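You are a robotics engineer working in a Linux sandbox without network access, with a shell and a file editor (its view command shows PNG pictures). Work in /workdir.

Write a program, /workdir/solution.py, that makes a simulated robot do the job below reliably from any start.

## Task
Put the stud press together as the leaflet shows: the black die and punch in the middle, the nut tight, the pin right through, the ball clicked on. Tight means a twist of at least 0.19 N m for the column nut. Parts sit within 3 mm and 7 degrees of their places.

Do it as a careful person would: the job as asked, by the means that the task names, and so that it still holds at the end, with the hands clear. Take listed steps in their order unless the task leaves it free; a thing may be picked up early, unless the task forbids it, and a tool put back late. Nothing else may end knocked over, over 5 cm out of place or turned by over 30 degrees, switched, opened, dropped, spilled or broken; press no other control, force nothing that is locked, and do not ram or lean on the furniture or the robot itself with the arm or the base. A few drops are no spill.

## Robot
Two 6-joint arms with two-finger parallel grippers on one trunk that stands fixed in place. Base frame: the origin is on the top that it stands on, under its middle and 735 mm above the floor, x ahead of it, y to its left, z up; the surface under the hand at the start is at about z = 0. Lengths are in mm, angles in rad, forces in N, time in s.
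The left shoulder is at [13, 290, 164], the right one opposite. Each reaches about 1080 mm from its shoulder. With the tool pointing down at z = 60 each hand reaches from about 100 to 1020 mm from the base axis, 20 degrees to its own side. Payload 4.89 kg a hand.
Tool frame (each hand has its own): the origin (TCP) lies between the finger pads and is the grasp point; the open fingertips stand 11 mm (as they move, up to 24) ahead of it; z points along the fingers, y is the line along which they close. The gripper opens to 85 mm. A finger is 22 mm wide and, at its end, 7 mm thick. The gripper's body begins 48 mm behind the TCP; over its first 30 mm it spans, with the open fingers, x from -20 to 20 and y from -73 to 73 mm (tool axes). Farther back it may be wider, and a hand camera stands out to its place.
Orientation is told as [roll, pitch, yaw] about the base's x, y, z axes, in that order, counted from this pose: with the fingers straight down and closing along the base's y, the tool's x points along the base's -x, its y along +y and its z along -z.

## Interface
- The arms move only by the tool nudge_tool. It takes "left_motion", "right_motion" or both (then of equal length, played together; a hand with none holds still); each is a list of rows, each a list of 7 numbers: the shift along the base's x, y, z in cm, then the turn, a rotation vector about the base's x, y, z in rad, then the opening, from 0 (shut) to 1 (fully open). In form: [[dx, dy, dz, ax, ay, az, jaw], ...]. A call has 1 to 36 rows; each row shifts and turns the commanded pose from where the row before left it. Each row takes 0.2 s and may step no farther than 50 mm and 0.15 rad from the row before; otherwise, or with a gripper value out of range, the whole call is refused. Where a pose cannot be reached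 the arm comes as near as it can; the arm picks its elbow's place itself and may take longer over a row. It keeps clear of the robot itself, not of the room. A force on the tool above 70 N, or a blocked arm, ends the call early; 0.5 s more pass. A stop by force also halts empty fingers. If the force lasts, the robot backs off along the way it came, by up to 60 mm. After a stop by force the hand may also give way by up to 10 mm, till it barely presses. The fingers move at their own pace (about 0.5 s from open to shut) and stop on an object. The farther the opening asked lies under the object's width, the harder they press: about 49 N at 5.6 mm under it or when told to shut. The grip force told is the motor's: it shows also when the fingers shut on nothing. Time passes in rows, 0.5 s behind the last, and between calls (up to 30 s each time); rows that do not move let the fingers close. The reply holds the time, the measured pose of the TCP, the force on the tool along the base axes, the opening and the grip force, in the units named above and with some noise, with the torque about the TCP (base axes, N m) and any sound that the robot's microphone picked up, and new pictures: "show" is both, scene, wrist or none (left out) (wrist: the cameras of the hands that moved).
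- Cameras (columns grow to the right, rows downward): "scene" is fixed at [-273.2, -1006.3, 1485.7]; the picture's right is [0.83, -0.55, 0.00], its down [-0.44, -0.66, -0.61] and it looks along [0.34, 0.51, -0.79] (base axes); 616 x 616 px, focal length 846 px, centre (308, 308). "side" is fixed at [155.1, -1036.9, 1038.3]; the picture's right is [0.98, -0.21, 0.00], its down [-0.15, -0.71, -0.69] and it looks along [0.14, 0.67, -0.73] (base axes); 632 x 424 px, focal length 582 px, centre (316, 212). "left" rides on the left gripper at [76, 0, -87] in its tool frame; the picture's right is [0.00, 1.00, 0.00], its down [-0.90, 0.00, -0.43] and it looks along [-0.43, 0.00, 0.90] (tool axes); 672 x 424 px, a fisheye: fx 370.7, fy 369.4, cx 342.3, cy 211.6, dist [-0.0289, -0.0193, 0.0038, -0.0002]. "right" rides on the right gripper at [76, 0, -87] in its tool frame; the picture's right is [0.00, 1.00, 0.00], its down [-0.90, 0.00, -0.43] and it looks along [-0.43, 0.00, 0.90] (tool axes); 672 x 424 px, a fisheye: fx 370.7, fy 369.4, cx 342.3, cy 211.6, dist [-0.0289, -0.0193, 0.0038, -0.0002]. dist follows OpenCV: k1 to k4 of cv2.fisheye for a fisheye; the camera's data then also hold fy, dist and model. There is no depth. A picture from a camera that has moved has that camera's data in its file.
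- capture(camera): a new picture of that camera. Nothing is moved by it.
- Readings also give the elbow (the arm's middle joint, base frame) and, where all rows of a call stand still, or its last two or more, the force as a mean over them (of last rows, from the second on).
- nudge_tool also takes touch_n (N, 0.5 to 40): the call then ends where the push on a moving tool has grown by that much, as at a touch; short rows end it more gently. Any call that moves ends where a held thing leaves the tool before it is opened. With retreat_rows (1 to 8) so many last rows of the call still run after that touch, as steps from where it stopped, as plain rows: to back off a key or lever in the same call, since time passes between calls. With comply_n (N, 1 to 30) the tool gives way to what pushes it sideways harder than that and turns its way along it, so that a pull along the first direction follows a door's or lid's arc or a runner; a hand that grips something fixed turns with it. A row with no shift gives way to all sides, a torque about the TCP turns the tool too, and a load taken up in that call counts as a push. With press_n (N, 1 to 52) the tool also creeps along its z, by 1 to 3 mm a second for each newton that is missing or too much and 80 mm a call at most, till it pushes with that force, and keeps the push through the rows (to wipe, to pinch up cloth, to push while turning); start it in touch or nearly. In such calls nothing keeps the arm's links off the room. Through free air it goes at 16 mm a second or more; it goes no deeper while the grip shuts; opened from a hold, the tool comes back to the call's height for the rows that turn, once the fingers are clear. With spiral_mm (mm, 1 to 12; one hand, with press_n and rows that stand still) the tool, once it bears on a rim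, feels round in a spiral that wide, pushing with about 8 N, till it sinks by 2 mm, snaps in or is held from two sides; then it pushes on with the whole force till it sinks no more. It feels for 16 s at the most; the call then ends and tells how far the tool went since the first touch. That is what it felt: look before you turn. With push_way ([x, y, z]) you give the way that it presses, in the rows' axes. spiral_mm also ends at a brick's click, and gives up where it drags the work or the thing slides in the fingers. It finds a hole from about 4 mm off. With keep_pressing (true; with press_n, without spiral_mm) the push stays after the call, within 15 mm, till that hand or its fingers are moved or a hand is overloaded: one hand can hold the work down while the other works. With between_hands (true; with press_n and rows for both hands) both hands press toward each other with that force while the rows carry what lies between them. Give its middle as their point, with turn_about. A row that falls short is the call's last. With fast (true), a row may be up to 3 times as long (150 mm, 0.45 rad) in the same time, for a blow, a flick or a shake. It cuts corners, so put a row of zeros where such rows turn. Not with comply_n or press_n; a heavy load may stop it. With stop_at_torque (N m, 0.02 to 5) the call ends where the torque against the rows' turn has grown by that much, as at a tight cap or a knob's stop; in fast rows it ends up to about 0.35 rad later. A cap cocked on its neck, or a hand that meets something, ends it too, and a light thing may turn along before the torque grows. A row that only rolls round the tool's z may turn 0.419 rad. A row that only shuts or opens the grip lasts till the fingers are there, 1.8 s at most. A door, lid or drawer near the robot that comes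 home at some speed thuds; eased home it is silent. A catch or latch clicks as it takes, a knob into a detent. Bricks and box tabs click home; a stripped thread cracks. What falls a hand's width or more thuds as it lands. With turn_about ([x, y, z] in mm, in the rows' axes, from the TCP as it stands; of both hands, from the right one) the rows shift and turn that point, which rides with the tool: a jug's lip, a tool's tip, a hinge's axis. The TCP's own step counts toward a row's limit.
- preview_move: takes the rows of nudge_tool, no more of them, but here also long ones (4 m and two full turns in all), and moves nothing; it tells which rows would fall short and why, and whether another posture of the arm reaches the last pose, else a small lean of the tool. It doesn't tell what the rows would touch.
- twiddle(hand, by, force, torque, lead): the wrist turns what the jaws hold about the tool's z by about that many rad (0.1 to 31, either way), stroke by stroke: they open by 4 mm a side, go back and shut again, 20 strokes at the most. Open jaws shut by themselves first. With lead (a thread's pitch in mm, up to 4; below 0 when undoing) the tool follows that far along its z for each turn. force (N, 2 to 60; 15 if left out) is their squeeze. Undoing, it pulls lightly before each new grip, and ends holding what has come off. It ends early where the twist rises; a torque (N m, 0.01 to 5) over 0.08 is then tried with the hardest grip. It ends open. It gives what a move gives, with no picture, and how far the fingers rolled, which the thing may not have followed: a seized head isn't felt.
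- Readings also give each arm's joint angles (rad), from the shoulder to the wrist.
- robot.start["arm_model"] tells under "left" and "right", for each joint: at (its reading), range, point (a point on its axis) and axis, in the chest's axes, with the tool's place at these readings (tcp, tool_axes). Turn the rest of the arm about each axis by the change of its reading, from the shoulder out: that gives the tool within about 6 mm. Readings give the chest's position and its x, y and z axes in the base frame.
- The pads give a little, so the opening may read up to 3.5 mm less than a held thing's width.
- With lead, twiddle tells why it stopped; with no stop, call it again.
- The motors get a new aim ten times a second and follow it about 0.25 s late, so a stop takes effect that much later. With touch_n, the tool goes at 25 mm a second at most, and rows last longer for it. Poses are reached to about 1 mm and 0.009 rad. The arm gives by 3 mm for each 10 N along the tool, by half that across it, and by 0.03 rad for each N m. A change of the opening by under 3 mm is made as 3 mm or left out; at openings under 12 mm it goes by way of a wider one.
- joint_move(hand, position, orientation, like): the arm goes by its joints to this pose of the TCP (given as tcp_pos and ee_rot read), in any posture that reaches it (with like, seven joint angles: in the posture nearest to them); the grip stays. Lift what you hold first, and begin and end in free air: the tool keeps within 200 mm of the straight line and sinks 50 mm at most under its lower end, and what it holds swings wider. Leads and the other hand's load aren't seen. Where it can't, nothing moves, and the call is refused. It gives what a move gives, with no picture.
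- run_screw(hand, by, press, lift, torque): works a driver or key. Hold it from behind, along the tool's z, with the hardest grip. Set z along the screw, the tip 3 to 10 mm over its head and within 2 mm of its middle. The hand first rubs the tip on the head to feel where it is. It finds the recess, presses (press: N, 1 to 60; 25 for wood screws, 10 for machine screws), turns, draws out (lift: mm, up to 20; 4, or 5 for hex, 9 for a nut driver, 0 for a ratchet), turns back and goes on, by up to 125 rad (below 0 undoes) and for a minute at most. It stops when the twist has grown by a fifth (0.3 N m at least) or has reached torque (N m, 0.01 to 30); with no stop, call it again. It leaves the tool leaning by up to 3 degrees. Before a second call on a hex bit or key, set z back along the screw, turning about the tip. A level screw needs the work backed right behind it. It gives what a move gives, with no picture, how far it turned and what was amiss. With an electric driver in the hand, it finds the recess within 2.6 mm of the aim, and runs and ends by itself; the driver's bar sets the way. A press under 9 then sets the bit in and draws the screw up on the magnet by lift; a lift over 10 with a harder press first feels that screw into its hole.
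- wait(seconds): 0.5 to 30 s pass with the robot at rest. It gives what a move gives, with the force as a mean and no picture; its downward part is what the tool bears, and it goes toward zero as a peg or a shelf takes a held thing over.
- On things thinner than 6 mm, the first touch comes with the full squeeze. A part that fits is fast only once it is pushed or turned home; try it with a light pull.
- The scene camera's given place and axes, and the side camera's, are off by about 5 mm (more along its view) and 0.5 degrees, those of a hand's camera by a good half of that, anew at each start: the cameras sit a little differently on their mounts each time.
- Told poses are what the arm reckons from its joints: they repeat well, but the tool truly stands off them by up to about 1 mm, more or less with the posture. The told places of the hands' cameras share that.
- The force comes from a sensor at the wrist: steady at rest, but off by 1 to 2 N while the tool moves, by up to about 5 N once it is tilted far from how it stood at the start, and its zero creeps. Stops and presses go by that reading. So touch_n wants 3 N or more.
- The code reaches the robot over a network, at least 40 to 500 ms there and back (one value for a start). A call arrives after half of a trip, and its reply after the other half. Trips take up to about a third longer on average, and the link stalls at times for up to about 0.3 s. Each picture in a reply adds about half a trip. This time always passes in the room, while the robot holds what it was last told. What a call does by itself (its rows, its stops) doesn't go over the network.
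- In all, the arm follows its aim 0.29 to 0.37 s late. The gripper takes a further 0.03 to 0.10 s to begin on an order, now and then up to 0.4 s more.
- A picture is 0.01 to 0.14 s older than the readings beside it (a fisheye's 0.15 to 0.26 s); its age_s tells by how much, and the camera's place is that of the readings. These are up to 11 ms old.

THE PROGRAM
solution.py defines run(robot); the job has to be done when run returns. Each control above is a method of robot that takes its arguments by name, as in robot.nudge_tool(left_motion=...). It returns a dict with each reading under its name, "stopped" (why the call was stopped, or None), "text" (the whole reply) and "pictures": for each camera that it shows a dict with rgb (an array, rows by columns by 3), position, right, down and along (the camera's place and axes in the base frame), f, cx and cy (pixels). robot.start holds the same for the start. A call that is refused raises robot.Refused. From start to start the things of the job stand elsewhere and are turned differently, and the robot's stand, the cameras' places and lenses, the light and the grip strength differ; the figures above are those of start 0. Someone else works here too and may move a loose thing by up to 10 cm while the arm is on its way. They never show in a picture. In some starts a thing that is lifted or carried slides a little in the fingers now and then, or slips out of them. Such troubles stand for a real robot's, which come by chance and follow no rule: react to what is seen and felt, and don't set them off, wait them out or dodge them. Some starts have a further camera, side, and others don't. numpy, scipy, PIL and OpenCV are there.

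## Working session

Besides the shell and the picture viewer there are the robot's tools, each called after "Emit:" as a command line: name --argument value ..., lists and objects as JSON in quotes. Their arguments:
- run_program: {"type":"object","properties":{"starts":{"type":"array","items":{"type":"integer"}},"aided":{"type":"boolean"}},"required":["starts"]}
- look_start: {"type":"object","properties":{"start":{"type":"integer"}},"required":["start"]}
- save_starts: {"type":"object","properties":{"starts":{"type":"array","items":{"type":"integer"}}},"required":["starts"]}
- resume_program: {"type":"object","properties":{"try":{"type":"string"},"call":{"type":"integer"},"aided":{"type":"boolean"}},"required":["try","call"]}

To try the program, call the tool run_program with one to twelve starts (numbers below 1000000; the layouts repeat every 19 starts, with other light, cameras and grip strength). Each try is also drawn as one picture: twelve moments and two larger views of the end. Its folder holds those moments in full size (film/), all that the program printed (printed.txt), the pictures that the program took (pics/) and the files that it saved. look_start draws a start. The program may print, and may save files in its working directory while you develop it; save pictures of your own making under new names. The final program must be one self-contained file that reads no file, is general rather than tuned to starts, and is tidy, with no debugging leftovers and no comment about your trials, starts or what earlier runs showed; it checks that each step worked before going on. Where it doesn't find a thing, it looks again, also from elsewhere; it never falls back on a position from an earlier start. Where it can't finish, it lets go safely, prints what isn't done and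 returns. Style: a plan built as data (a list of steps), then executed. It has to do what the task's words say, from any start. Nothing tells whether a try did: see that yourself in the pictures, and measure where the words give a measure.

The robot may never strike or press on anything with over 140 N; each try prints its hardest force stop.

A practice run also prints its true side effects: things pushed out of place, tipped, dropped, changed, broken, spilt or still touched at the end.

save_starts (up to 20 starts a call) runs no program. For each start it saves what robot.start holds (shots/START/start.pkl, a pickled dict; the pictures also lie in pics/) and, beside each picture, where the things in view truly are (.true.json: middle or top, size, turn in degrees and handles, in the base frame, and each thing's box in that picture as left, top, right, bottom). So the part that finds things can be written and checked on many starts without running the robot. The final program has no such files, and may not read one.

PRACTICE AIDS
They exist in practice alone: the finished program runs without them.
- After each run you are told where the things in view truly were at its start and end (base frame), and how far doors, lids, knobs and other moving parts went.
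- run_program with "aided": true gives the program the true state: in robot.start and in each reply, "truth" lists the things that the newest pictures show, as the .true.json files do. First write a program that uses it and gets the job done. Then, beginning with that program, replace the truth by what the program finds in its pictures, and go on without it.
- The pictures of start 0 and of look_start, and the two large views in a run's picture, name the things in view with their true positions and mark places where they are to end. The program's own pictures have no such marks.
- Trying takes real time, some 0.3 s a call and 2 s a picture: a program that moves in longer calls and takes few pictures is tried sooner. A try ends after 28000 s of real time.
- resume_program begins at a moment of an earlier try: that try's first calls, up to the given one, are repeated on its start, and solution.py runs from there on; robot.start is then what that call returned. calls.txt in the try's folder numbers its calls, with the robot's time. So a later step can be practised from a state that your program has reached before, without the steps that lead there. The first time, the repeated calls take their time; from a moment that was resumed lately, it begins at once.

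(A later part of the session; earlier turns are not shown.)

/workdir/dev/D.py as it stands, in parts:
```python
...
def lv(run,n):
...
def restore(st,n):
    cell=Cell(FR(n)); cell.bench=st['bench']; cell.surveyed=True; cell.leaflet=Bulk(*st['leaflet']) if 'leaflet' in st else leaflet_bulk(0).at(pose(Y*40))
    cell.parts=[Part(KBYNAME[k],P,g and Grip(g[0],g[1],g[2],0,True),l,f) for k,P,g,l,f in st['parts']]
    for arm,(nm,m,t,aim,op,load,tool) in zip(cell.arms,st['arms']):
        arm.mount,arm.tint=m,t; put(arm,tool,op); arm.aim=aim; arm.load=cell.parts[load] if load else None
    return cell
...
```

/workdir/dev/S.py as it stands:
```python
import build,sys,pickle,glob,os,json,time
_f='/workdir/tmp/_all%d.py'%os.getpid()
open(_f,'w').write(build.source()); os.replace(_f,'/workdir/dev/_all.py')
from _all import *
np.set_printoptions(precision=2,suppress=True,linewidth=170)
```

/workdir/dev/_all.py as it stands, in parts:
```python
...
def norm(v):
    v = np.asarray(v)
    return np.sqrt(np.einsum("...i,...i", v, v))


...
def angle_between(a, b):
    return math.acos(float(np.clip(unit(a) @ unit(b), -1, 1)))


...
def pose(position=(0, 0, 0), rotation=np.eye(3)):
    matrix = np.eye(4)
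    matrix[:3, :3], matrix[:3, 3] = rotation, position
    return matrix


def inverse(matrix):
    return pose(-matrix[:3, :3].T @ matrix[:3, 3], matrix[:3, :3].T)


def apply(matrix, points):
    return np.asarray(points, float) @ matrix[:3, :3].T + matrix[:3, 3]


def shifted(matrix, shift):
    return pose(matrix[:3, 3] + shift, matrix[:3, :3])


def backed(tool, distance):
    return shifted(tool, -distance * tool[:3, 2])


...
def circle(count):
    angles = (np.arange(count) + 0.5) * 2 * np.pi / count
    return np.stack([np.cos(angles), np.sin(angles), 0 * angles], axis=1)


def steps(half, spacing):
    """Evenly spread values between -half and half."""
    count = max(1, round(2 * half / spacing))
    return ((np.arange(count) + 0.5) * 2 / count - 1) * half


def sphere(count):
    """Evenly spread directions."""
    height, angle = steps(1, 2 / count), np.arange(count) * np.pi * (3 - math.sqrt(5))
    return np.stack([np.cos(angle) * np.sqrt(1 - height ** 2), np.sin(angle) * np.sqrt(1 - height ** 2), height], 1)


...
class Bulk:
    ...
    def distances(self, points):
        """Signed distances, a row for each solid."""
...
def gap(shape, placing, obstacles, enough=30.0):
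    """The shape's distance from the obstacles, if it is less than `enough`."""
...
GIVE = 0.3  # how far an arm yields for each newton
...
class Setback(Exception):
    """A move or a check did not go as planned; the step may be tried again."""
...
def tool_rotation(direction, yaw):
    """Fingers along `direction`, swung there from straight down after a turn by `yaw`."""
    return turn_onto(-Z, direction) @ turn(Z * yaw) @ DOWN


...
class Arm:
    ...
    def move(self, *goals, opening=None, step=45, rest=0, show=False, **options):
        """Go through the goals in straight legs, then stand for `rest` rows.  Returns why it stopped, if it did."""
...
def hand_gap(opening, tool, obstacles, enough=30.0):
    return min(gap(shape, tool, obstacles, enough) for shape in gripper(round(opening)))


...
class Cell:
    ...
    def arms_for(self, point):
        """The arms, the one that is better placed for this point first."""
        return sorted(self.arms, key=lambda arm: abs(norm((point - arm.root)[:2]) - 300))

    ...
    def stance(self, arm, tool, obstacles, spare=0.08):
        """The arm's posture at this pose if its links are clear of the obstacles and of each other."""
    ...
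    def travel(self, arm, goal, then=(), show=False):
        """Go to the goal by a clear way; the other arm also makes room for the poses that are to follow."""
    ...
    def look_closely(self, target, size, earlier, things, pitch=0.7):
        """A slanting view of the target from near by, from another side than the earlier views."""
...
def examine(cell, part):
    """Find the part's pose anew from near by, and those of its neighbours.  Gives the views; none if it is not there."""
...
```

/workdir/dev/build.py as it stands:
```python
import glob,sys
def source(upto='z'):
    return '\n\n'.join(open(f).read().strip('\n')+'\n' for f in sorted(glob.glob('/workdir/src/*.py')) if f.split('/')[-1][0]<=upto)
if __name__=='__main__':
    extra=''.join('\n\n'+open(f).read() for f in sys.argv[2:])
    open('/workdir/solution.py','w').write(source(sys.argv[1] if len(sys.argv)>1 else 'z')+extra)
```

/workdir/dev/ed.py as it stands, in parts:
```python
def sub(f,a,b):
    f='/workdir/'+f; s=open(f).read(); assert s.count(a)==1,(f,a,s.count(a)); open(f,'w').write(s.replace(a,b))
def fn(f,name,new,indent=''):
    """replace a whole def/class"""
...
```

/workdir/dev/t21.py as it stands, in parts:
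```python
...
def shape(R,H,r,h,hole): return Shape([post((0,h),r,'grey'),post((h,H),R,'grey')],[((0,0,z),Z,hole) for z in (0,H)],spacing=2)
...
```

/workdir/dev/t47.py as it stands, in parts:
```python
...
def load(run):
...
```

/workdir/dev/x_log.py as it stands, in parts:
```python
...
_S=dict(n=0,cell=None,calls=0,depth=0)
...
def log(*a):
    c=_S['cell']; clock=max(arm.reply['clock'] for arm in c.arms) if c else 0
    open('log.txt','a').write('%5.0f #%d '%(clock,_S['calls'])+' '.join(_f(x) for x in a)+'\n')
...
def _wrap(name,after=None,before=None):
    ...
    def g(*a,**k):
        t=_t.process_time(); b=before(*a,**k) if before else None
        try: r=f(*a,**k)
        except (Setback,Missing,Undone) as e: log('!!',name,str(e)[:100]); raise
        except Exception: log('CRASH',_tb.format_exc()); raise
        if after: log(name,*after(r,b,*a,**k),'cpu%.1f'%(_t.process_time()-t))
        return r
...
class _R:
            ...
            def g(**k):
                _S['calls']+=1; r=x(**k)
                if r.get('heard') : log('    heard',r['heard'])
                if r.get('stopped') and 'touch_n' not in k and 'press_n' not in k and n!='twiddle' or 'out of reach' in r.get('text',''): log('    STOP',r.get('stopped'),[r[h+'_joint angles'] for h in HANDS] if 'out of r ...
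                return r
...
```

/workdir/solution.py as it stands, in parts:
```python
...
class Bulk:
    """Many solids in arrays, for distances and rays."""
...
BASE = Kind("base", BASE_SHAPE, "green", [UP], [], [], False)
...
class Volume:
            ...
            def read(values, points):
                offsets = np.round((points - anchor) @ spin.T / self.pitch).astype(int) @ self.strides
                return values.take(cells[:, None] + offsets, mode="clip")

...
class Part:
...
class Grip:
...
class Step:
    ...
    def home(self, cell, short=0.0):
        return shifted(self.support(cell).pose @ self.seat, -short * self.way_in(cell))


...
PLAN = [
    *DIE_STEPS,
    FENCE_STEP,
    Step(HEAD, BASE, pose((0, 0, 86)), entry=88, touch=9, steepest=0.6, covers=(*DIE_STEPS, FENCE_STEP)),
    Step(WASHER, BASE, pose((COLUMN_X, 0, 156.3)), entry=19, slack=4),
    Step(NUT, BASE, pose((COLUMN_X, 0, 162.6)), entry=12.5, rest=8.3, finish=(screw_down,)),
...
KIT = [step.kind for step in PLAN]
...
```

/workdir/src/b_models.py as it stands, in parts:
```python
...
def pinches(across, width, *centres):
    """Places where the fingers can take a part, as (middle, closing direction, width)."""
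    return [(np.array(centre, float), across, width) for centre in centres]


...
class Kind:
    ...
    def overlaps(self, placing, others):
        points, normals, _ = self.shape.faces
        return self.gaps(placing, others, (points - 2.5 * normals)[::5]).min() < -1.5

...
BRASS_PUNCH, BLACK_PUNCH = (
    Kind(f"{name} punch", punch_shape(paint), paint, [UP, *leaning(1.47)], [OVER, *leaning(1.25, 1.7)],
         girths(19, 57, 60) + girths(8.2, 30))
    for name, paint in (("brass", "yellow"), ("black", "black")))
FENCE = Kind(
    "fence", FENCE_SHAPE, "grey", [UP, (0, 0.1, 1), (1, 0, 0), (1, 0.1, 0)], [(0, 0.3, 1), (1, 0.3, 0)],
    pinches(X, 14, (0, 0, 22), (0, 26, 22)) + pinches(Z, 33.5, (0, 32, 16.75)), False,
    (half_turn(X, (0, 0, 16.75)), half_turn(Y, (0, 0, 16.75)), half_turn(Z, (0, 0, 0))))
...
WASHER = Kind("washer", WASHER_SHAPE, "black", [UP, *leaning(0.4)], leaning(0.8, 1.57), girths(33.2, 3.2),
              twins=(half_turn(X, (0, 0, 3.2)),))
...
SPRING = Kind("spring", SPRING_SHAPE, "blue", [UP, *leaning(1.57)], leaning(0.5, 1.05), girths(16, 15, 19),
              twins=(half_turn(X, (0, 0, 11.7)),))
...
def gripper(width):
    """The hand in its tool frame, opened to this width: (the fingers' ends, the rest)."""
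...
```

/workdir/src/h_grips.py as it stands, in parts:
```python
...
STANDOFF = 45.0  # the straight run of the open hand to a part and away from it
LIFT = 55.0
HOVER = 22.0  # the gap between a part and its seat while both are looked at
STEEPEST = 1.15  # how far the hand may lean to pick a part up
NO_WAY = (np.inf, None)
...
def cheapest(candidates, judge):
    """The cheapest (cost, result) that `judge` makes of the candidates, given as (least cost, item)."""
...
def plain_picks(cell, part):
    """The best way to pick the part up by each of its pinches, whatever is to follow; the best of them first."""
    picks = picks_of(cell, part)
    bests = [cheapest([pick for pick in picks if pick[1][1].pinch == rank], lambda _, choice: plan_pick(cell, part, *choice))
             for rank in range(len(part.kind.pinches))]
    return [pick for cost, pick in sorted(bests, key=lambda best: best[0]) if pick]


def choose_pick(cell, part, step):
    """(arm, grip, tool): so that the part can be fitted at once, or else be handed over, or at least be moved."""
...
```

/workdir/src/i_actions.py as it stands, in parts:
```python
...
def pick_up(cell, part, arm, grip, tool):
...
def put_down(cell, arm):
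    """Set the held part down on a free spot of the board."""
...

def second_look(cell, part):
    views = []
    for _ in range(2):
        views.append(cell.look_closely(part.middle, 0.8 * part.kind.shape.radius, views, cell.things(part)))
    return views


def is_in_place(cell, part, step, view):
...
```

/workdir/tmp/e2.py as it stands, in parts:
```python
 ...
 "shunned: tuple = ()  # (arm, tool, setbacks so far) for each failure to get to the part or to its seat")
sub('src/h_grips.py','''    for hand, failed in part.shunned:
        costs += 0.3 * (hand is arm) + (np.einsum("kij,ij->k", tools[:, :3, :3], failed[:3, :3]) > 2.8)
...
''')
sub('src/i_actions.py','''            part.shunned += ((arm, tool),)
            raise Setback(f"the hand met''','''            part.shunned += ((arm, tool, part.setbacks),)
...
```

```bash
cd /workdir && ls runs/025_start1001 runs/025_start1001/pics | tail -30; tail -30 runs/025_start1001/calls.txt | cut -c1-220; cat dev/D.py | head -80; cat dev/x_log.py
```

```text
314_left.json
314_left.png
315_left.json
315_left.png
316_left.json
316_left.png
317_left.json
317_left.png
319_left.json
319_left.png
324_left.json
324_left.png
328_right.json
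328_right.png
331_left.json
331_left.png
336_left.json
336_left.png
338_left.json
338_left.png
344_left.json
344_left.png
349_left.json
349_left.png
350_left.json
350_left.png
351_left.json
351_left.png
352_left.json
352_left.png
278 1042.6 s capture
279 1044.4 s nudge_tool
280 1048.8 s nudge_tool
281 1054.3 s nudge_tool
282 1060.5 s nudge_tool
283 1062.0 s nudge_tool
284 1066.0 s nudge_tool
285 1067.9 s nudge_tool
286 1069.3 s nudge_tool
287 1072.4 s nudge_tool
288 1074.2 s nudge_tool
289 1076.5 s nudge_tool
290 1078.2 s nudge_tool
291 1080.3 s nudge_tool
292 1082.1 s nudge_tool
293 1084.2 s nudge_tool
294 1088.2 s nudge_tool
295 1090.0 s nudge_tool
296 1091.6 s nudge_tool
297 1094.6 s nudge_tool
298 1096.5 s nudge_tool
299 1099.1 s nudge_tool
300 1101.3 s nudge_tool
301 1103.0 s nudge_tool
302 1105.5 s nudge_tool
303 1108.3 s nudge_tool
304 1111.8 s nudge_tool
305 1116.4 s nudge_tool
306 1121.6 s nudge_tool
307 1126.4 s nudge_tool
from S import *
class FakeArm:
    def __init__(s,name,mount): s.name=name; s.mount=mount; s.tint=None
def loadview(f,arm):
    d=pickle.load(open(f,'rb')); v=View.__new__(View)
    for k in ('rgb','told','focal','centre','lens','size'): setattr(v,k,d[k])
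    v.screen=Bulk(*d['screen']); v.arm=arm[d['hand']]; v.camera=v.told@v.arm.mount; v.name=os.path.basename(f)[:-4]; v.data=d
    return v
def loadrun(d):
    arms={}
    for h in HANDS:
        m,bench=pickle.load(open(f'{d}/{h}.pkl','rb')); arms[h]=FakeArm(h,m)
    return [loadview(f,arms) for f in sorted(glob.glob(d+'/v[0-9]*.pkl'))],bench
def sheet(ims,cols,out):
    h=max(i.shape[0] for i in ims); w=max(i.shape[1] for i in ims)
    M=np.zeros(((len(ims)+cols-1)//cols*h,cols*w,3),np.uint8)
    for k,i in enumerate(ims): M[k//cols*h:k//cols*h+i.shape[0],k%cols*w:k%cols*w+i.shape[1]]=i if i.ndim==3 else i[...,None]
    cv2.imwrite(out,M)
def plain(v,sc=1,mask=False):
    im=(255*(v.rgb[...,::-1]/255.)**0.75)
    if mask: im=im*(0.5+0.5*v.free[...,None])
    im=cv2.resize(im.astype(np.uint8)[::-1,::-1],None,fx=sc,fy=sc,interpolation=cv2.INTER_AREA)
    cv2.putText(im,v.name,(3,12),0,0.45,(0,255,255),1); return im
def overlay(v,items,others=CAMERA_POLE,size=300,margin=14,label='',dots=True,gamma=0.7,around=None):
    uv=np.concatenate([v.project(apply(T,sh.outline(apply(inverse(T),v.eye))[0] if others is CAMERA_POLE else Trace(v,sh,T,others).points)) for sh,T in items])
    al=np.concatenate([v.project(apply(T,sh.skin)) for sh,T in (around or items)])
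    c=(al.min(0)+al.max(0))/2; half=(al.max(0)-al.min(0)).max()/2+margin; sc=size/2/half
    M=np.array([[-sc,0,size/2+sc*c[0]],[0,-sc,size/2+sc*c[1]]])
    im=cv2.warpAffine((255*(v.rgb[...,::-1]/255.)**gamma).astype(np.uint8),M,(size,size),flags=cv2.INTER_CUBIC)
    if dots:
        for p in uv@M[:,:2].T+M[:,2]: cv2.circle(im,(int(p[0]*16),int(p[1]*16)),12,(255,0,255),-1,cv2.LINE_AA,4)
    cv2.putText(im,label or v.name,(3,12),0,0.42,(0,255,255),1)
    return im
RUNS=[3,4,5,7,8,9,12,13,17,18]
def truth(r): return pickle.load(open(f'../runs/013_start{r}/truth.pkl','rb'))
def fixed(b): return (BASE_SHAPE.bulk+BOARD.bulk+HOLDERS+ROOM).at(b)+CAMERA_POLE
KINDS={'stud die':BRASS_DIE,'eyelet die':BLACK_DIE,'stud punch':BRASS_PUNCH,'eyelet punch':BLACK_PUNCH,'return spring':SPRING,'column nut':NUT,'thick washer':WASHER,'handle ball':KNOB,'press head':HEAD,'press lever':LEVER,'edge fence':FENCE,'pivot pin':PIN}
def prep(r):
    vs,b=loadrun(f'../runs/013_start{r}'); F=fixed(b)
    g=apply(b,np.array([(x,y,11) for x in range(-130,180,15) for y in range(-400,400,15)]))
    for h in HANDS:
        m=[v for v in vs if v.arm.name==h and 'base' in v.name]
        m[0].arm.tint=np.median(np.concatenate([v.sample(v.rgb,v.project(g[v.shows(g,F)])) for v in m]),0)
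    for v in vs: v.screen=v.screen+ROOM[1:].at(b)+CAMERA_POLE
    return vs,b,F
def judge(finds,T):
    out=[]
    for t in T:
        k=KINDS[t['name']]; c=[(norm(apply(f[2],k.shape.centre)-t['centre']),i) for i,f in enumerate(finds) if f[1] is k]
        if not c: out.append((k.name,None)); continue
        d,i=min(c); f=finds[i]; tilt=math.degrees(angle_between(f[2][:3,2],Z))
        if k.twins: tilt=min(tilt,180-tilt)
        dy=0
        if not k.round and t['tilt']<45: m=180 if k is FENCE else 360; dy=(math.degrees(heading(f[2][:3,0]))-90-t['yaw']+m/2)%m-m/2
        out.append((k.name,d,0 if k is KNOB else tilt-t['tilt'],dy,f[0],f,t))
    return out
KBYNAME={k.name:k for k in [BASE]+list(KINDS.values())}
def lv(run,n):
    f=glob.glob(f'../runs/{run}/v{n:03d}_*.pkl')[0]; d=pickle.load(open(f,'rb')); v=View.__new__(View)
    for k in ('told','focal','centre','lens','size','camera'): setattr(v,k,d[k])
    v.rgb=cv2.imdecode(d['png'],1); st=d['state']; a=[a for a in st['arms'] if a[0]==d['hand']][0]
    v.arm=FakeArm(a[0],a[1]); v.arm.tint=a[2]; v.arm.aim=a[3]; v.arm.opening=a[4]; v.arm.tool=a[6]; v.load=a[5]
    v.screen=Bulk(*d['screen']); v.name=os.path.basename(f)[:-4]; v.data=d; v.state=st; v.bench=st['bench']
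    v.parts=[(KBYNAME[p[0]],)+tuple(p[1:]) for p in st['parts']]
    v.truth=d['truth']
    return v
def things_of(v,*but):
    return sum([p[0].shape.bulk.at(p[1]) for i,p in enumerate(v.parts) if not(p[2] or p[3] or i in but or p[0] in but)],(BOARD.bulk+HOLDERS+ROOM+(Bulk(*v.state['leaflet']) if 'leaflet' in v.state else ROOM[:0])).at(v.bench)+CAMERA_POLE)
def held(v):
    p=v.parts[v.load]; return p[0],v.arm.tool@p[2][0]
class FR:
    def __init__(s,n): s.start=pickle.load(open(f'../shots/{n%19}/start.pkl','rb'))
def put(arm,T,width=None):
    arm.reply=dict(arm.reply); arm.reply[arm.name+'_tcp_pos']=T[:3,3].tolist(); arm.reply[arm.name+'_ee_rot']=Rotation.from_matrix(T[:3,:3]@DOWN).as_euler('xyz').tolist(); arm.aim=T
    if width is not None: arm.reply[arm.name+'_width']=width; arm.opening=width
def restore(st,n):
    cell=Cell(FR(n)); cell.bench=st['bench']; cell.surveyed=True; cell.leaflet=Bulk(*st['leaflet']) if 'leaflet' in st else leaflet_bulk(0).at(pose(Y*40))
    cell.parts=[Part(KBYNAME[k],P,g and Grip(g[0],g[1],g[2],0,True),l,f) for k,P,g,l,f in st['parts']]
    for arm,(nm,m,t,aim,op,load,tool) in zip(cell.arms,st['arms']):
        arm.mount,arm.tint=m,t; put(arm,tool,op); arm.aim=aim; arm.load=cell.parts[load] if load else None
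# ---- development hooks
import pickle as _pk, time as _t, traceback as _tb, functools as _ft, resource as _rs
_S=dict(n=0,cell=None,calls=0,depth=0)
def _f(x):
    if isinstance(x,np.ndarray): return str(np.round(x[:3,3] if x.shape==(4,4) else x,1).tolist()).replace(', ',' ')
    if isinstance(x,(float,np.floating)): return '%.2f'%x
    return str(x)
def log(*a):
    c=_S['cell']; clock=max(arm.reply['clock'] for arm in c.arms) if c else 0
    open('log.txt','a').write('%5.0f #%d '%(clock,_S['calls'])+' '.join(_f(x) for x in a)+'\n')
def _state():
    c=_S['cell']
    return dict(leaflet=list(vars(c.leaflet).values()),bench=c.bench,parts=[(p.kind.name,p.pose,p.grip and (p.grip.hold,p.grip.width,p.grip.cost),p.lost,bool(p.fitted)) for p in c.parts],
        arms=[(a.name,a.mount,a.tint,a.aim,a.opening,a.load and c.parts.index(a.load),a.tool) for a in c.arms],calls=_S['calls'])
def _save(view,tag):
    _S['n']+=1; name='v%03d_%s.pkl'%(_S['n'],tag.replace(' ','_'))
    _pk.dump(dict(png=cv2.imencode('.png',view.rgb)[1],told=view.told,camera=view.camera,focal=view.focal,centre=view.centre,lens=view.lens,size=view.size,hand=view.arm.name,
        screen=list(vars(view.screen).values()),state=_state(),truth=view.arm.reply.get('truth')),open(name,'wb')); return name[:4]
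_view=Cell.view
def _v(self,arm):
    v=_view(self,arm); v.tag=_save(v,[f.name for f in _tb.extract_stack() if f.name in('find_base','get_bearings','survey','examine','examine_ball','pick_up','hand_over','inspect_ball','line_up','second_look','come_over','look_over','fit_in','screw_down','carry_out')][-1]+'_'+_S.get('kind','')); return v
Cell.view=_v
def _wrap(name,after=None,before=None):
    f=globals()[name]
    @_ft.wraps(f)
    def g(*a,**k):
        t=_t.process_time(); b=before(*a,**k) if before else None
        try: r=f(*a,**k)
        except (Setback,Missing,Undone) as e: log('!!',name,str(e)[:100]); raise
        except Exception: log('CRASH',_tb.format_exc()); raise
        if after: log(name,*after(r,b,*a,**k),'cpu%.1f'%(_t.process_time()-t))
        return r
    globals()[name]=g
_tilt=lambda T:round(math.degrees(angle_between(T[:3,2],Z)))
_lean=lambda T:round(math.degrees(angle_between(T[:3,2],-Z)))
def _b(cell,T): return inverse(cell.bench)@T
_wrap('get_bearings',lambda r,b,c:(c.bench,heading(c.bench[:3,0])*1e3,*[a.mount for a in c.arms]))
_wrap('survey',lambda r,b,c,*a,**k:[' '.join('%s%s/%d'%(p.kind.name.replace('brass ','').replace('black ','b'),str(p.middle.round().astype(int).tolist()).replace(', ',' '),_tilt(p.pose)) for p in c.parts if not p.fitted)])
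_wrap('find_leaflet',lambda r,b,c,v:(c.leaflet.centre[0,0],c.leaflet.half[0,0,1]-217))
_idf=identify
def identify(w,*a,**k):
    r=_idf(w,*a,**k); _S['score']=[round(float(f[0]),2) for f in r]; return r
_wrap('examine',lambda r,b,c,p:(p.kind.name,[v.tag for v in r],p.middle,'moved',norm(p.middle-b),'tilt',_tilt(p.pose),_S.get('score')),lambda c,p:p.middle)
_wrap('examine_ball',lambda r,b,c,p,v,e:(len(v),-p.pose[:3,2]))
_wrap('choose_pick',lambda r,b,c,p,s:('NONE',) if r is None else (r[0].name,'lean',_lean(r[2]),'w',r[1].width,'cost',r[1].cost,'mid',apply(r[1].hold,p.kind.shape.centre),'rel',_lean(r[1].hold)))
_wrap('reach_in',lambda r,b,arm,tool,p:('corr',b,'miss',(arm.tool-tool)[:3,3],arm.reply['stopped'] or ''),lambda arm,tool,p:(tool-backed(arm.aim,-STANDOFF))[:3,3])
_wrap('pick_up',lambda r,b,c,p,a,g,t:('width',a.width,'F',a.force))
_wrap('hand_over',lambda r,b,c,g,s:(r.name,'width',r.width,r.tool,_lean(r.tool)))
_wrap('inspect_ball',lambda r,b,c,a:(r,(-a.load.grip.hold[:3,2]*100).round()))
_wrap('put_down',lambda r,b,c,a:(a.tool,))
def _hold(r,b,c,a,v):
    h=a.load.grip.hold; k=a.load.kind
    return v.tag,'d',apply(h,k.shape.centre)-apply(b,k.shape.centre),'rot',np.degrees(rotvec_of(h[:3,:3]@b[:3,:3].T))[1],'sup',edge_support(k.shape,a.tool@h,[v],c.things())
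_wrap('measure_hold',_hold,lambda c,a,v:a.load.grip.hold)
_wrap('line_up',lambda r,b,c,a,s:('drift',_S['drift'],'short',r[1],'lean',_lean(r[0]),'yaw',a.yaw_of(r[0])))
_dr=drift
def drift(c,v,p):
    r=_dr(c,v,p); _S['drift']=np.r_[apply(r,p.pose[:3,3])-p.pose[:3,3],heading(r[:3,0])*1e3]; return r
_lu=line_up
def line_up(c,a,s):
    r=_lu(c,a,s); _S['goal']=r[0]; _S['way']=s.way_in(c); return r
_mv=Arm.move
def _m(self,*g,**k):
    r=_mv(self,*g,**k)
    if ('touch_n' in k or 'press_n' in k) and _tb.extract_stack()[-2].name in('fit_in','click_on'):
        log('   ','spiral' if 'spiral_mm' in k else 'press' if 'press_n' in k else 'touch','off',(self.tool-_S['goal'])[:3,3],'F',self.force,'w',self.width,(r or '')[:60],self.reply.get('heard') or '')
    return r
Arm.move=_m
_sc=Arm.screw
def _s(self,*a):
    r=_sc(self,*a); log('    screw',self.tool,self.reply['stopped'],self.reply[self.name+'_joint angles'][-1],repr(self.reply['text'][:330])); return r
Arm.screw=_s
_wrap('fit_in')
_lk=likeness
def likeness(*a):
    r=_lk(*a); _S['like']=r; _S['likepose']=a[1]; return r
_wrap('is_seated',lambda r,b,c,p,s,v:(p.kind.name,r,[x.tag for x in v],'like',_S['like'],'off',(_S['likepose']-p.pose)[:3,3],'drift',_S['drift']),lambda *a:_S.update(like=0.))
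_ri=reach_in
def reach_in(*a):
    _S['prelike']=_S.get('like'); log('    like',_S.get('like')); return _ri(*a)
for _n in('screw_down','click_on','seek','make_ready','carry_out','withdraw'): _wrap(_n)
_co=carry_out
def carry_out(c,s):
    _S['kind']=s.kind.name; k=[i for i,x in enumerate(PLAN) if x is s][0]; _pk.dump(_state(),open('state%02d.pkl'%k,'wb'))
    log('== STEP',k,s.kind.name,'rss',_rs.getrusage(0).ru_maxrss//1024); return _co(c,s)
class _R:
    def __init__(s,r): s._r=r
    def __getattr__(s,n):
        x=getattr(s._r,n)
        if n in('nudge_tool','twiddle','capture','preview_move','wait'):
            def g(**k):
                _S['calls']+=1; r=x(**k)
                if r.get('heard') : log('    heard',r['heard'])
                if r.get('stopped') and 'touch_n' not in k and 'press_n' not in k and n!='twiddle' or 'out of reach' in r.get('text',''): log('    STOP',r.get('stopped'),[r[h+'_joint angles'] for h in HANDS] if 'out of reach' in r['text'] else '',_tb.extract_stack()[-3].name)
                return r
            return g
        return x
_ci=Cell.__init__
def _c(self,robot): _ci(self,robot); _S['cell']=self
Cell.__init__=_c
_run=run
def run(robot):
    try: _run(_R(robot)); log('END')
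    except Exception: log(_tb.format_exc()); raise
```

View /workdir/runs/025_start1001/film.png

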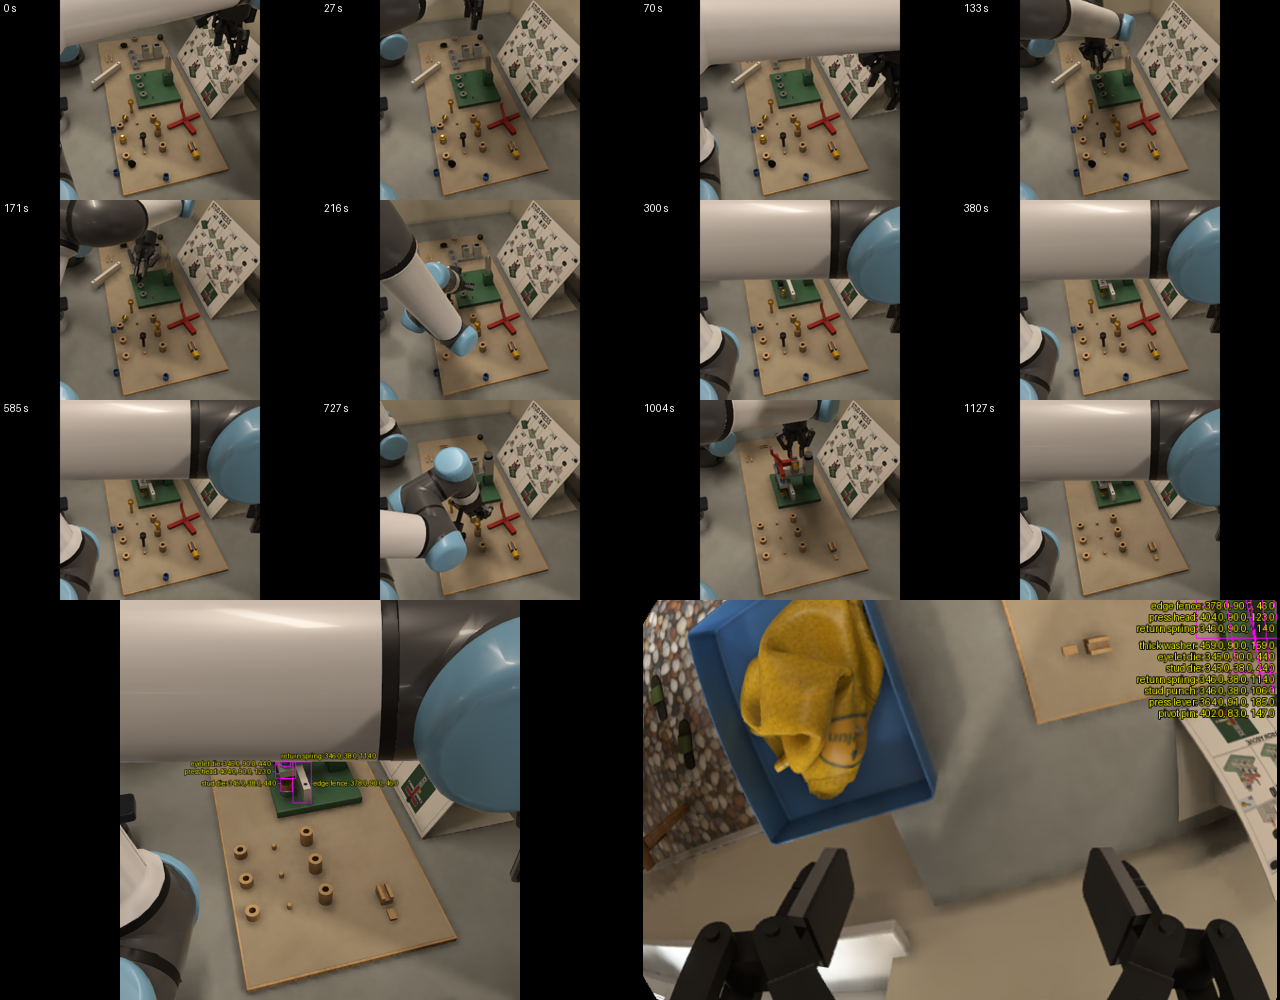

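```bash
cd /workdir && python3 - <<'E'
import cv2,numpy as np,json
ims=[]
for n in (349,350,351,352):
    im=cv2.imread(f'runs/025_start1001/pics/{n}_left.png'); im=(255*(im/255.)**0.75).astype(np.uint8)[::-1,::-1]
    ims.append(im); j=json.load(open(f'runs/025_start1001/pics/{n}_left.json')); print(n,j['position'],j['along'])
cv2.imwrite('tmp/o.png',np.vstack([np.hstack(ims[:2]),np.hstack(ims[2:])]))
E
```

```text
349 [243.2, 90.9, 379.1] [0.4231, -0.0041, -0.906]
350 [211.4, 100.9, 336.5] [0.7268, -0.0587, -0.6843]
351 [284.9, 124.3, 293.2] [0.6925, -0.2346, -0.6821]
352 [432.5, 203.2, 293.6] [-0.1879, -0.7067, -0.682]
```

View /workdir/tmp/o.png

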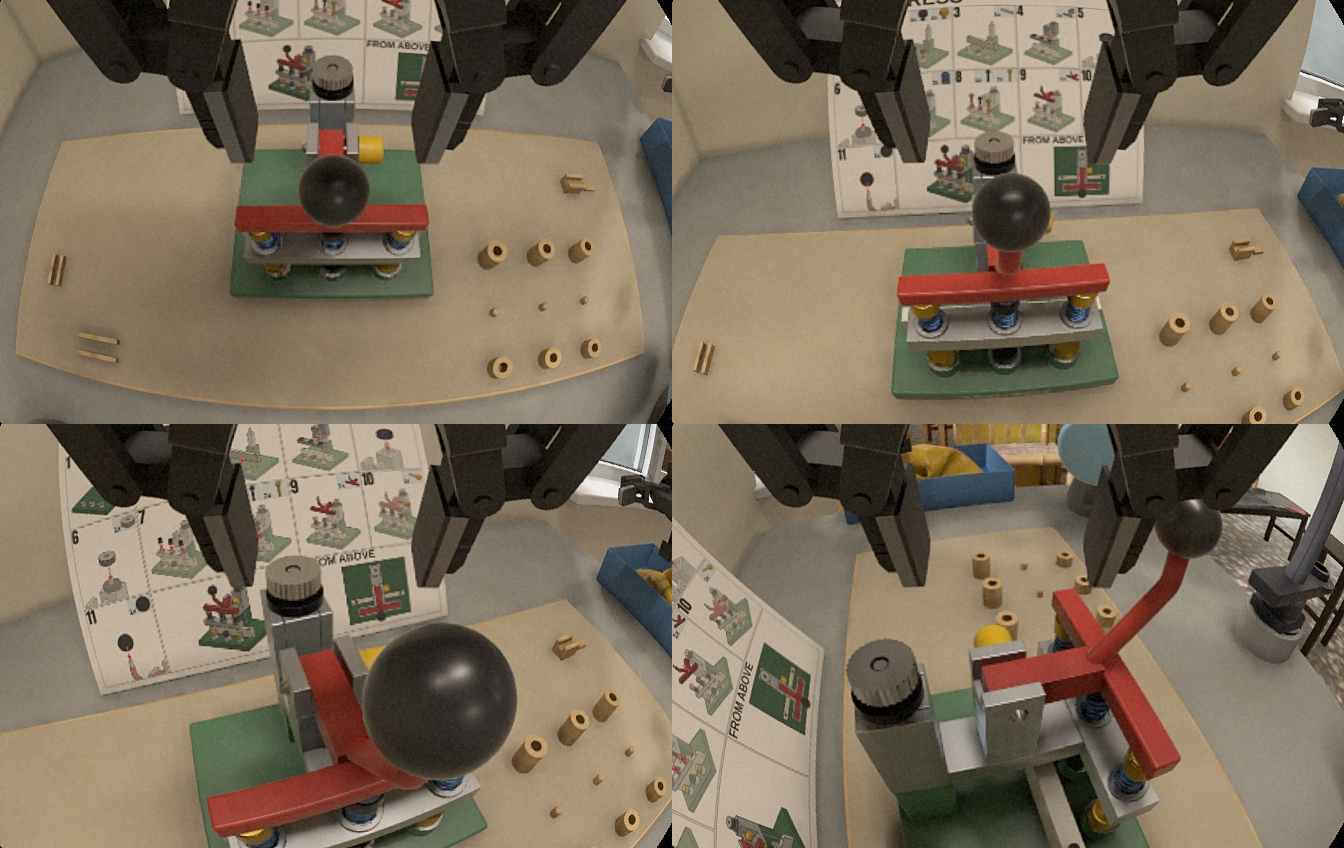

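```bash
cd /workdir
cp solution.py tmp/solution_025.py; cp -r src tmp/src_025; cat dev/ed.py; cat dev/S.py; sed -n 80,200p dev/D.py; for r in 44 46 50 49 53; do echo == $r; grep -n '!!\|STOP\|DROP\|False\|put_down\|hand_over\|examine\|choose_pick' runs/024_start$r/log.txt | tail -8 | cut -c1-170; done
```

```text
def sub(f,a,b):
    f='/workdir/'+f; s=open(f).read(); assert s.count(a)==1,(f,a,s.count(a)); open(f,'w').write(s.replace(a,b))
def fn(f,name,new,indent=''):
    """replace a whole def/class"""
    import re
    f='/workdir/'+f; L=open(f).read().split('\n')
    a=[i for i,l in enumerate(L) if re.match(indent+r'(def|class) '+name+r'\b',l)]; assert len(a)==1,(name,a); a=a[0]; b=a+1
    while b<len(L) and (not L[b].strip() or L[b].startswith(indent+' ')): b+=1
    while not L[b-1].strip(): b-=1
    open(f,'w').write('\n'.join(L[:a]+new.strip('\n').split('\n')+L[b:]))
import build,sys,pickle,glob,os,json,time
_f='/workdir/tmp/_all%d.py'%os.getpid()
open(_f,'w').write(build.source()); os.replace(_f,'/workdir/dev/_all.py')
from _all import *
np.set_printoptions(precision=2,suppress=True,linewidth=170)
        arm.mount,arm.tint=m,t; put(arm,tool,op); arm.aim=aim; arm.load=cell.parts[load] if load else None
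    return cell
class Mock:
    """kinematic stand-in for the robot"""
    class Refused(Exception): pass
    def __init__(s,cell): s.cell=cell; s.start=cell.robot.start; s.rows=0; s.T={a.name:a.aim for a in cell.arms}; s.w={a.name:a.opening for a in cell.arms}
    def nudge_tool(s,**k):
        for a in s.cell.arms:
            for r in k.get(a.name+'_motion',[]):
                T=s.T[a.name]; s.T[a.name]=pose(T[:3,3]+np.array(r[:3])*10,turn(r[3:6])@T[:3,:3]); s.w[a.name]=max(r[6]*85,getattr(s,'grasp',0)); s.rows+=1
            if a.load: s.w[a.name]=a.load.grip.width
        rep=dict(stopped=None,text='',pictures={},clock=s.rows*.2)
        for h,T in s.T.items():
            rep.update({h+'_tcp_pos':T[:3,3].tolist(),h+'_ee_rot':Rotation.from_matrix(T[:3,:3]@DOWN).as_euler('xyz').tolist(),h+'_width':s.w[h],h+'_wrist_force':[0,0,0]})
        return rep
def mock(cell):
    m=Mock(cell); cell.robot=m
    for a in cell.arms: a.robot=m
    return m
== 44
97: 1024 #190 examine washer ['v112', 'v113'] [446.9 -24.6 31.7] moved 0.26 tilt 0 [0.84] cpu1.3
98: 1024 #190 choose_pick NONE cpu2.5
99: 1037 #192 examine washer ['v114', 'v115'] [446.8 -24.6 31.7] moved 0.05 tilt 0 [0.83] cpu1.4
100: 1037 #192 choose_pick NONE cpu2.8
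101: 1049 #194 examine washer ['v116', 'v117'] [446.8 -24.6 31.6] moved 0.13 tilt 0 [0.83] cpu1.3
102: 1049 #194 choose_pick NONE cpu2.8
103: 1062 #196 examine washer ['v118', 'v119'] [446.5 -24.5 31.6] moved 0.37 tilt 0 [0.8] cpu1.4
104: 1062 #196 choose_pick NONE cpu3.2
== 46
275: 1991 #499 examine brass punch ['v231', 'v232'] [355.5 -82.7 54.8] moved 0.19 tilt 42 [0.7] cpu2.2
276: 1991 #499 choose_pick NONE cpu14.9
277: 2017 #501 examine brass punch ['v233', 'v234'] [355.6 -82.6 55.0] moved 0.23 tilt 41 [0.66] cpu2.2
278: 2017 #501 choose_pick NONE cpu16.3
279: 2044 #503 examine brass punch ['v235', 'v236'] [355.6 -82.9 55.0] moved 0.28 tilt 41 [0.68] cpu1.8
280: 2044 #503 choose_pick NONE cpu17.0
281: 2071 #505 examine brass punch ['v237', 'v238'] [355.6 -83.0 54.9] moved 0.20 tilt 41 [0.68] cpu2.3
282: 2071 #505 choose_pick NONE cpu17.0
== 50
86:  776 #169 examine head ['v081', 'v082'] [435.9 220.1 47.4] moved 1.11 tilt 0 [0.71] cpu2.5
90:  802 #179 put_down [434.7 220.5 122.6] cpu0.1
91:  809 #181 examine head ['v084', 'v085'] [434.9 220.8 47.6] moved 0.41 tilt 0 [0.69] cpu45.1
92:  848 #183 examine fence ['v086', 'v087'] [290.4 41.3 18.2] moved 2.99 tilt 90 [0.77] cpu7.5
93:  848 #183 choose_pick NONE cpu1.0
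94:  865 #185 examine head ['v088', 'v089'] [434.9 220.6 47.6] moved 1.07 tilt 0 [0.7] cpu2.9
98:  891 #195 put_down [434.7 221.1 122.5] cpu0.1
99:  898 #197 examine head ['v091', 'v092'] [435.3 220.8 47.4] moved 0.70 tilt 0 [0.69] cpu45.1
== 49
159: 1103 #265 choose_pick right lean 22 w 16 cost 1.45 mid [0.7 -0.0 26.4] rel 60 cpu3.9
162: 1126 #273 !! pick_up the fingers did not close on the spring as they should
163: 1132 #275 examine spring ['v126', 'v127'] [301.2 0.5 23.2] moved 2.14 tilt 68 [0.64] cpu1.0
164: 1132 #275 choose_pick left lean 29 w 16 cost 1.45 mid [-1.8 -0.0 27.9] rel 45 cpu1.4
165: 1144 #278 !! pick_up the spring is no longer where it was
166: 1152 #280 examine spring ['v129', 'v130'] [302.7 0.6 23.4] moved 1.51 tilt 66 [0.66] cpu1.0
167: 1152 #280 choose_pick left lean 44 w 16 cost 1.45 mid [3.3 -0.0 29.1] rel 30 cpu1.5
170: 1170 #287 !! pick_up the fingers did not close on the spring as they should
== 53
93: 1788 #313 put_down [325.5 250.9 122.3] cpu0.2
94: 1795 #315 examine head ['v236', 'v237'] [325.8 251.3 47.8] moved 0.73 tilt 0 [0.72] cpu67.7
95: 1851 #319 examine black die [] [457.1 271.6 67.6] moved 0.00 tilt 2 [0.3] cpu8.0
97: 1907 #333 examine black die ['v254', 'v255'] [370.9 224.8 69.6] moved 3.48 tilt 18 [0.58] cpu1.8
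98: 1907 #333 choose_pick NONE cpu1.7
99: 1919 #335 examine head ['v256', 'v257'] [326.0 251.3 47.8] moved 0.83 tilt 0 [0.7] cpu3.2
103: 1945 #345 put_down [405.2 310.7 122.9] cpu0.1
104: 1952 #347 examine head ['v259', 'v260'] [406.0 311.3 47.8] moved 0.38 tilt 0 [0.68] cpu46.7
```

```bash
cd /workdir && cat dev/build.py && python3 - <<'E'
import sys; sys.path.insert(0,'dev')
from ed import *
sub('src/i_actions.py','''def second_look(cell, part):
    views = []
    for _ in range(2):
        views.append(cell.look_closely(part.middle, 0.8 * part.kind.shape.radius, views, cell.things(part)))
    return views
''','''def second_look(cell, part):
    """Two views of the end by which the part is held, as that stays in the open once it is fitted."""
    target, views = apply(part.pose, part.kind.pinches[0][0]), []
    for _ in range(2):
        views.append(cell.look_closely(target, 0.8 * part.kind.shape.radius, views, cell.things(part)))
    return views
''')
sub('src/h_grips.py','''LIFT = 55.0
''','''LIFT = 55.0
DRAG = 45.0  # how far a part that is hemmed in is drawn at a time
''')
open('src/h_grips.py','a').write('''

def plan_drag(cell, part):
    """(arm, tool, shift) for drawing the part towards the open under the shut fingertips; None if there is no way."""
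    kind, things, skin = part.kind, cell.things(part), apply(part.pose, part.kind.probes)
    beside = things[np.diff(things.distances(np.array([part.middle, part.middle + Z])))[:, 0] < 0.9]
    around, tops = things + part.bulk, skin[skin[:, 2] > skin[:, 2].max() - 2]
    shifts = sorted((-gap(kind.shape, shifted(part.pose, shift), beside, DRAG) / 15, tuple(shift)) for shift in DRAG * circle(16)
                    if not any(kind.overlaps(shifted(part.pose, share * shift), beside) for share in (0.2, 0.4, 0.7, 1)))

    def is_free(arm, tool, obstacles):
        return cell.stance(arm, tool, things) and hand_gap(0, tool, obstacles, 3) > 2

    def judge(least, choice):
        arm, tool = choice
        if all(is_free(arm, backed(tool, share * STANDOFF), around if share else things) for share in (0, 0.33, 0.67, 1)):
            for cost, shift in shifts:
                end = shifted(tool, shift)
                if all(is_free(arm, place, things) for place in (shifted(tool, np.divide(shift, 2)), end, backed(end, STANDOFF))):
                    return least + cost - shifts[0][0], (arm, tool, np.array(shift))
        return NO_WAY

    choices = []
    for way, yaw in itertools.product([-Z, *(way for way in sphere(110) if way[2] < -math.cos(STEEPEST))], steps(np.pi, np.pi / 6)):
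        rotation = tool_rotation(way, yaw)
        tips = gripper(0)[0].skin @ rotation.T
        lowest = tips[tips[:, 2] < tips[:, 2].min() + 1].mean(0)
        choices += [(angle_between(way, -Z) ** 2 + norm((top - part.middle)[:2]) / 30 + 0.5 * rank, (arm, pose(top - lowest, rotation)))
                    for top in tops[::1 + len(tops) // 8] for rank, arm in enumerate(cell.arms_for(part.middle))]
    return cheapest(choices, judge)[1]
''')
fn('src/i_actions.py','fetch','''
def clear_neighbour(cell, part):
    """Set the part's nearest loose neighbour down elsewhere; False if none can be taken."""
    loose = [other for other in cell.parts if not (other is part or other.fitted or other.lost)]
    for other in sorted(loose, key=lambda other: gap(part.kind.shape, part.pose, other.bulk, 80)):
        if gap(part.kind.shape, part.pose, other.bulk, 80) < 80 and examine(cell, other) and (picks := plain_picks(cell, other)):
            pick_up(cell, other, *picks[0])
            put_down(cell, picks[0][0])
            examine(cell, other)
            return True
    return False


def drag_out(cell, part):
    """Draw the part towards the open under a light touch; False if there is no way to."""
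    if not (plan := plan_drag(cell, part)):
        return False
    arm, tool, shift = plan
    arm.move(opening=0)
    cell.travel(arm, backed(tool, STANDOFF), then=[tool, shifted(tool, shift)])
    arm.move(backed(tool, 12), step=15)
    if arm.move(backed(tool, -5), step=2, touch_n=4):
        arm.move(shifted(arm.aim, shift - Z * 6 * GIVE), step=3, touch_n=20)
        part.pose = shifted(part.pose, (arm.tool - tool)[:3, 3] * [1, 1, 0])
    arm.move(backed(arm.aim, STANDOFF), step=15)
    return True


def fetch(cell, part, step):
    """Pick the part up for this step and give the arm; where it is hemmed in, make room for the next try."""
    for pick in itertools.takewhile(bool, (choose_pick(cell, part, step) for _ in range(10))):
        with suppress(Blocked):
            pick_up(cell, part, *pick)
            return pick[0]
    first, second = (drag_out, clear_neighbour) if part.setbacks % 2 else (clear_neighbour, drag_out)
    if not first(cell, part):
        second(cell, part)
    raise Setback(f"there was no room to take the {part.kind.name}")
''')
E
cd dev && cat > t70.py <<'E'
from D import *
for run,n,kind in (('024_start44',119,WASHER),('024_start46',238,BRASS_PUNCH),('024_start50',87,FENCE),('024_start49',130,SPRING)):
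    v=lv(run,n); cell=restore(v.state,int(run.split('start')[1]))
    for part in cell.parts:
        if part.kind is kind and not part.fitted and (part.lost or norm((part.middle-cell.bench[:3,3])[:2])<130):
            part.lost=False
            t=time.time(); p=plan_drag(cell,part)
            print(run,kind.name,apply(inverse(cell.bench),part.middle),p and (p[0].name,apply(inverse(cell.bench),p[1][:3,3]),p[1][:3,2],p[2]),round(time.time()-t,1))
            if p:
                part.pose=shifted(part.pose,p[2]); print('   picks then',len(plain_picks(cell,part)))
E
python3 t70.py
```

```text
import glob,sys
def source(upto='z'):
    return '\n\n'.join(open(f).read().strip('\n')+'\n' for f in sorted(glob.glob('/workdir/src/*.py')) if f.split('/')[-1][0]<=upto)
if __name__=='__main__':
    extra=''.join('\n\n'+open(f).read() for f in sys.argv[2:])
    open('/workdir/solution.py','w').write(source(sys.argv[1] if len(sys.argv)>1 else 'z')+extra)
024_start44 washer [101.37  35.71  31.28] ('right', array([97.4 , 38.76, 61.16]), array([ 0.03, -0.3 , -0.95]), array([ 8.78, 44.14,  0.  ])) 0.4
   picks then 1
024_start46 brass punch [ 10.23 -72.54  54.61] ('right', array([ 29.06, -70.73, 109.02]), array([ 0.13,  0.  , -0.99]), array([-25.  , -37.42,   0.  ])) 0.3
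   picks then 3
024_start50 fence [-54.14  53.39  19.6 ] ('left', array([-57.08,  56.5 ,  51.24]), array([ 0.,  0., -1.]), array([-44.14,  -8.78,   0.  ])) 0.2
   picks then 1
024_start49 spring [-43.86  10.8   22.82] ('left', array([-46.85,   8.29,  57.25]), array([ 0.,  0., -1.]), array([-44.14,  -8.78,   0.  ])) 0.2
   picks then 2
```

```bash
cd /workdir && cat > dev/mkresume.py <<'E'
"""python3 dev/mkresume.py RUN VIEW : builds solution.py that goes on from the state saved with that view; prints the call number"""
import sys,glob,pickle,base64,os
sys.path.insert(0,'/workdir/dev'); import build
run,n=sys.argv[1],int(sys.argv[2])
st=pickle.load(open(glob.glob(f'/workdir/runs/{run}/v{n:03d}_*.pkl')[0],'rb'))['state']
hook='''
import base64 as _b64
_ST=_pk.loads(_b64.b64decode(%r))
_KN={k.name:k for k in KIT+[BASE]}
def get_bearings(cell):
    st=_ST; cell.bench=st['bench']; cell.surveyed=True; cell.leaflet=Bulk(*st['leaflet'])
    cell.parts=[Part(_KN[k],P,g and Grip(g[0],g[1],g[2],0,True),l,f or None) for k,P,g,l,f in st['parts']]
    for step in PLAN:
        c=[p for p in cell.parts if p.kind is step.kind and p.fitted is True]
        if c and any(p.fitted and p.kind is step.on for p in cell.parts):
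            p=min(c,key=lambda p:norm((p.pose-step.home(cell))[:3,3]))
            if norm((p.pose-step.home(cell))[:3,3])<20: p.fitted=step
    for p in cell.parts: p.setbacks=int(not p.fitted)
    for arm,(nm,m,t,aim,op,load,tool) in zip(cell.arms,st['arms']):
        arm.mount,arm.tint=m,t; arm.load=cell.parts[load] if load else None
    _S['skip']=True
_sv=survey
def survey(*a,**k):
    if _S.pop('skip',0): return
    return _sv(*a,**k)
_co2=carry_out
def carry_out(c,s):
    if any(p.fitted is s for p in c.parts): return True
    if _S.get('count',0)>=%d: return False
    _S['count']=_S.get('count',0)+1
    return _co2(c,s)
'''%(base64.b64encode(pickle.dumps(st)),int(sys.argv[3]) if len(sys.argv)>3 else 99)
open('/workdir/solution.py','w').write(build.source()+'\n\n'+open('/workdir/dev/x_log.py').read()+hook)
print('call',st['calls'])
E
python3 - <<'E'
import sys; sys.path.insert(0,'/workdir/dev')
from ed import *
sub('dev/x_log.py',"_wrap('put_down',","_wrap('drag_out',lambda r,b,c,p:(p.kind.name,r,b,p.middle),lambda c,p:p.middle)\n_wrap('put_down',")
sub('dev/x_log.py',"in('fit_in','click_on'):\n        log('   ','spiral' if 'spiral_mm' in k else 'press' if 'press_n' in k else 'touch','off',(self.tool-_S['goal'])[:3,3]","in('fit_in','click_on','drag_out'):\n        log('   ','spiral' if 'spiral_mm' in k else 'press' if 'press_n' in k else 'touch','off',(self.tool-_S.get('goal',0))[:3,3]")
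E
python3 dev/mkresume.py 024_start44 113 1; sed -n 186,192p runs/024_start44/calls.txt
```

```text
call 190
186 999.7 s nudge_tool
187 1007.5 s nudge_tool
188 1011.9 s nudge_tool
189 1019.8 s nudge_tool
190 1024.2 s nudge_tool
191 1032.2 s nudge_tool
192 1036.6 s nudge_tool
```

Emit:
resume_program --try "024_start44" --call 190 --aided true

```text
start 44: the program ran to its end; ended at 1401 s after 101 calls; force stops 0; side effects: none; picture: runs/026_start44/film.png
truly, at the start (base frame, mm): edge fence middle [233.0, 98.0, 28.0], turned 100.0 degrees; press head middle [352.0, 160.0, 48.0], turned 102.0 degrees; thick washer middle [330.0, 285.0, 23.0], turned -90.0 degrees; stud die middle [264.0, -298.0, 24.0], turned -171.0 degrees; return spring middle [391.0, -262.0, 23.0], turned 123.0 degrees; stud punch middle [355.0, -295.0, 43.0], turned -90.0 degrees; eyelet die middle [262.0, -382.0, 24.0], turned 162.0 degrees; return spring middle [534.0, -386.0, 23.0], turned -170.0 degrees; eyelet punch middle [348.0, -343.0, 43.0], turned 75.0 degrees; stud die middle [279.0, -180.0, 24.0], turned -14.0 degrees; return spring middle [275.0, -447.0, 23.0], turned -107.0 degrees; stud punch middle [345.0, -204.0, 43.0], turned 31.0 degrees; press lever middle [467.0, -270.0, 58.0], turned -90.0 degrees; pivot pin middle [449.0, -394.0, 27.0], turned 21.0 degrees; column nut middle [445.0, 323.0, 19.0], turned -142.0 degrees; handle ball middle [604.0, 297.0, 15.0], turned 83.0 degrees
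truly, at the end (base frame, mm): edge fence middle [378.0, -59.0, 46.0], turned 90.0 degrees; press head middle [404.0, -60.0, 122.0], turned -90.0 degrees; thick washer middle [447.0, -24.0, 33.0], turned -127.0 degrees; stud die middle [345.0, -112.0, 44.0], turned -144.0 degrees; return spring middle [391.0, -262.0, 23.0], turned 123.0 degrees; stud punch middle [355.0, -295.0, 43.0], turned -90.0 degrees; eyelet die middle [345.0, -60.0, 44.0], turned -167.0 degrees; return spring middle [534.0, -386.0, 23.0], turned -170.0 degrees; eyelet punch middle [348.0, -343.0, 43.0], turned 75.0 degrees; stud die middle [345.0, -8.0, 44.0], turned 5.0 degrees; return spring middle [275.0, -447.0, 23.0], turned -107.0 degrees; stud punch middle [345.0, -204.0, 43.0], turned 31.0 degrees; press lever middle [467.0, -270.0, 58.0], turned -90.0 degrees; pivot pin middle [449.0, -394.0, 27.0], turned 6.0 degrees; column nut middle [445.0, 323.0, 19.0], turned -142.0 degrees; handle ball middle [604.0, 297.0, 15.0], turned 83.0 degrees
Setback: there was no room to take the washer.
Setback: there was no room to take the washer.
Setback: there was no room to take the washer.
Setback: there was no room to take the washer.
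Setback: there was no room to take the washer.
Setback: there was no room to take the washer.
Setback: there was no room to take the washer.
Setback: there was no room to take the washer.
Not in place: washer, nut, spring, spring, spring, brass punch, black punch, brass punch, lever, pin, ball.
```

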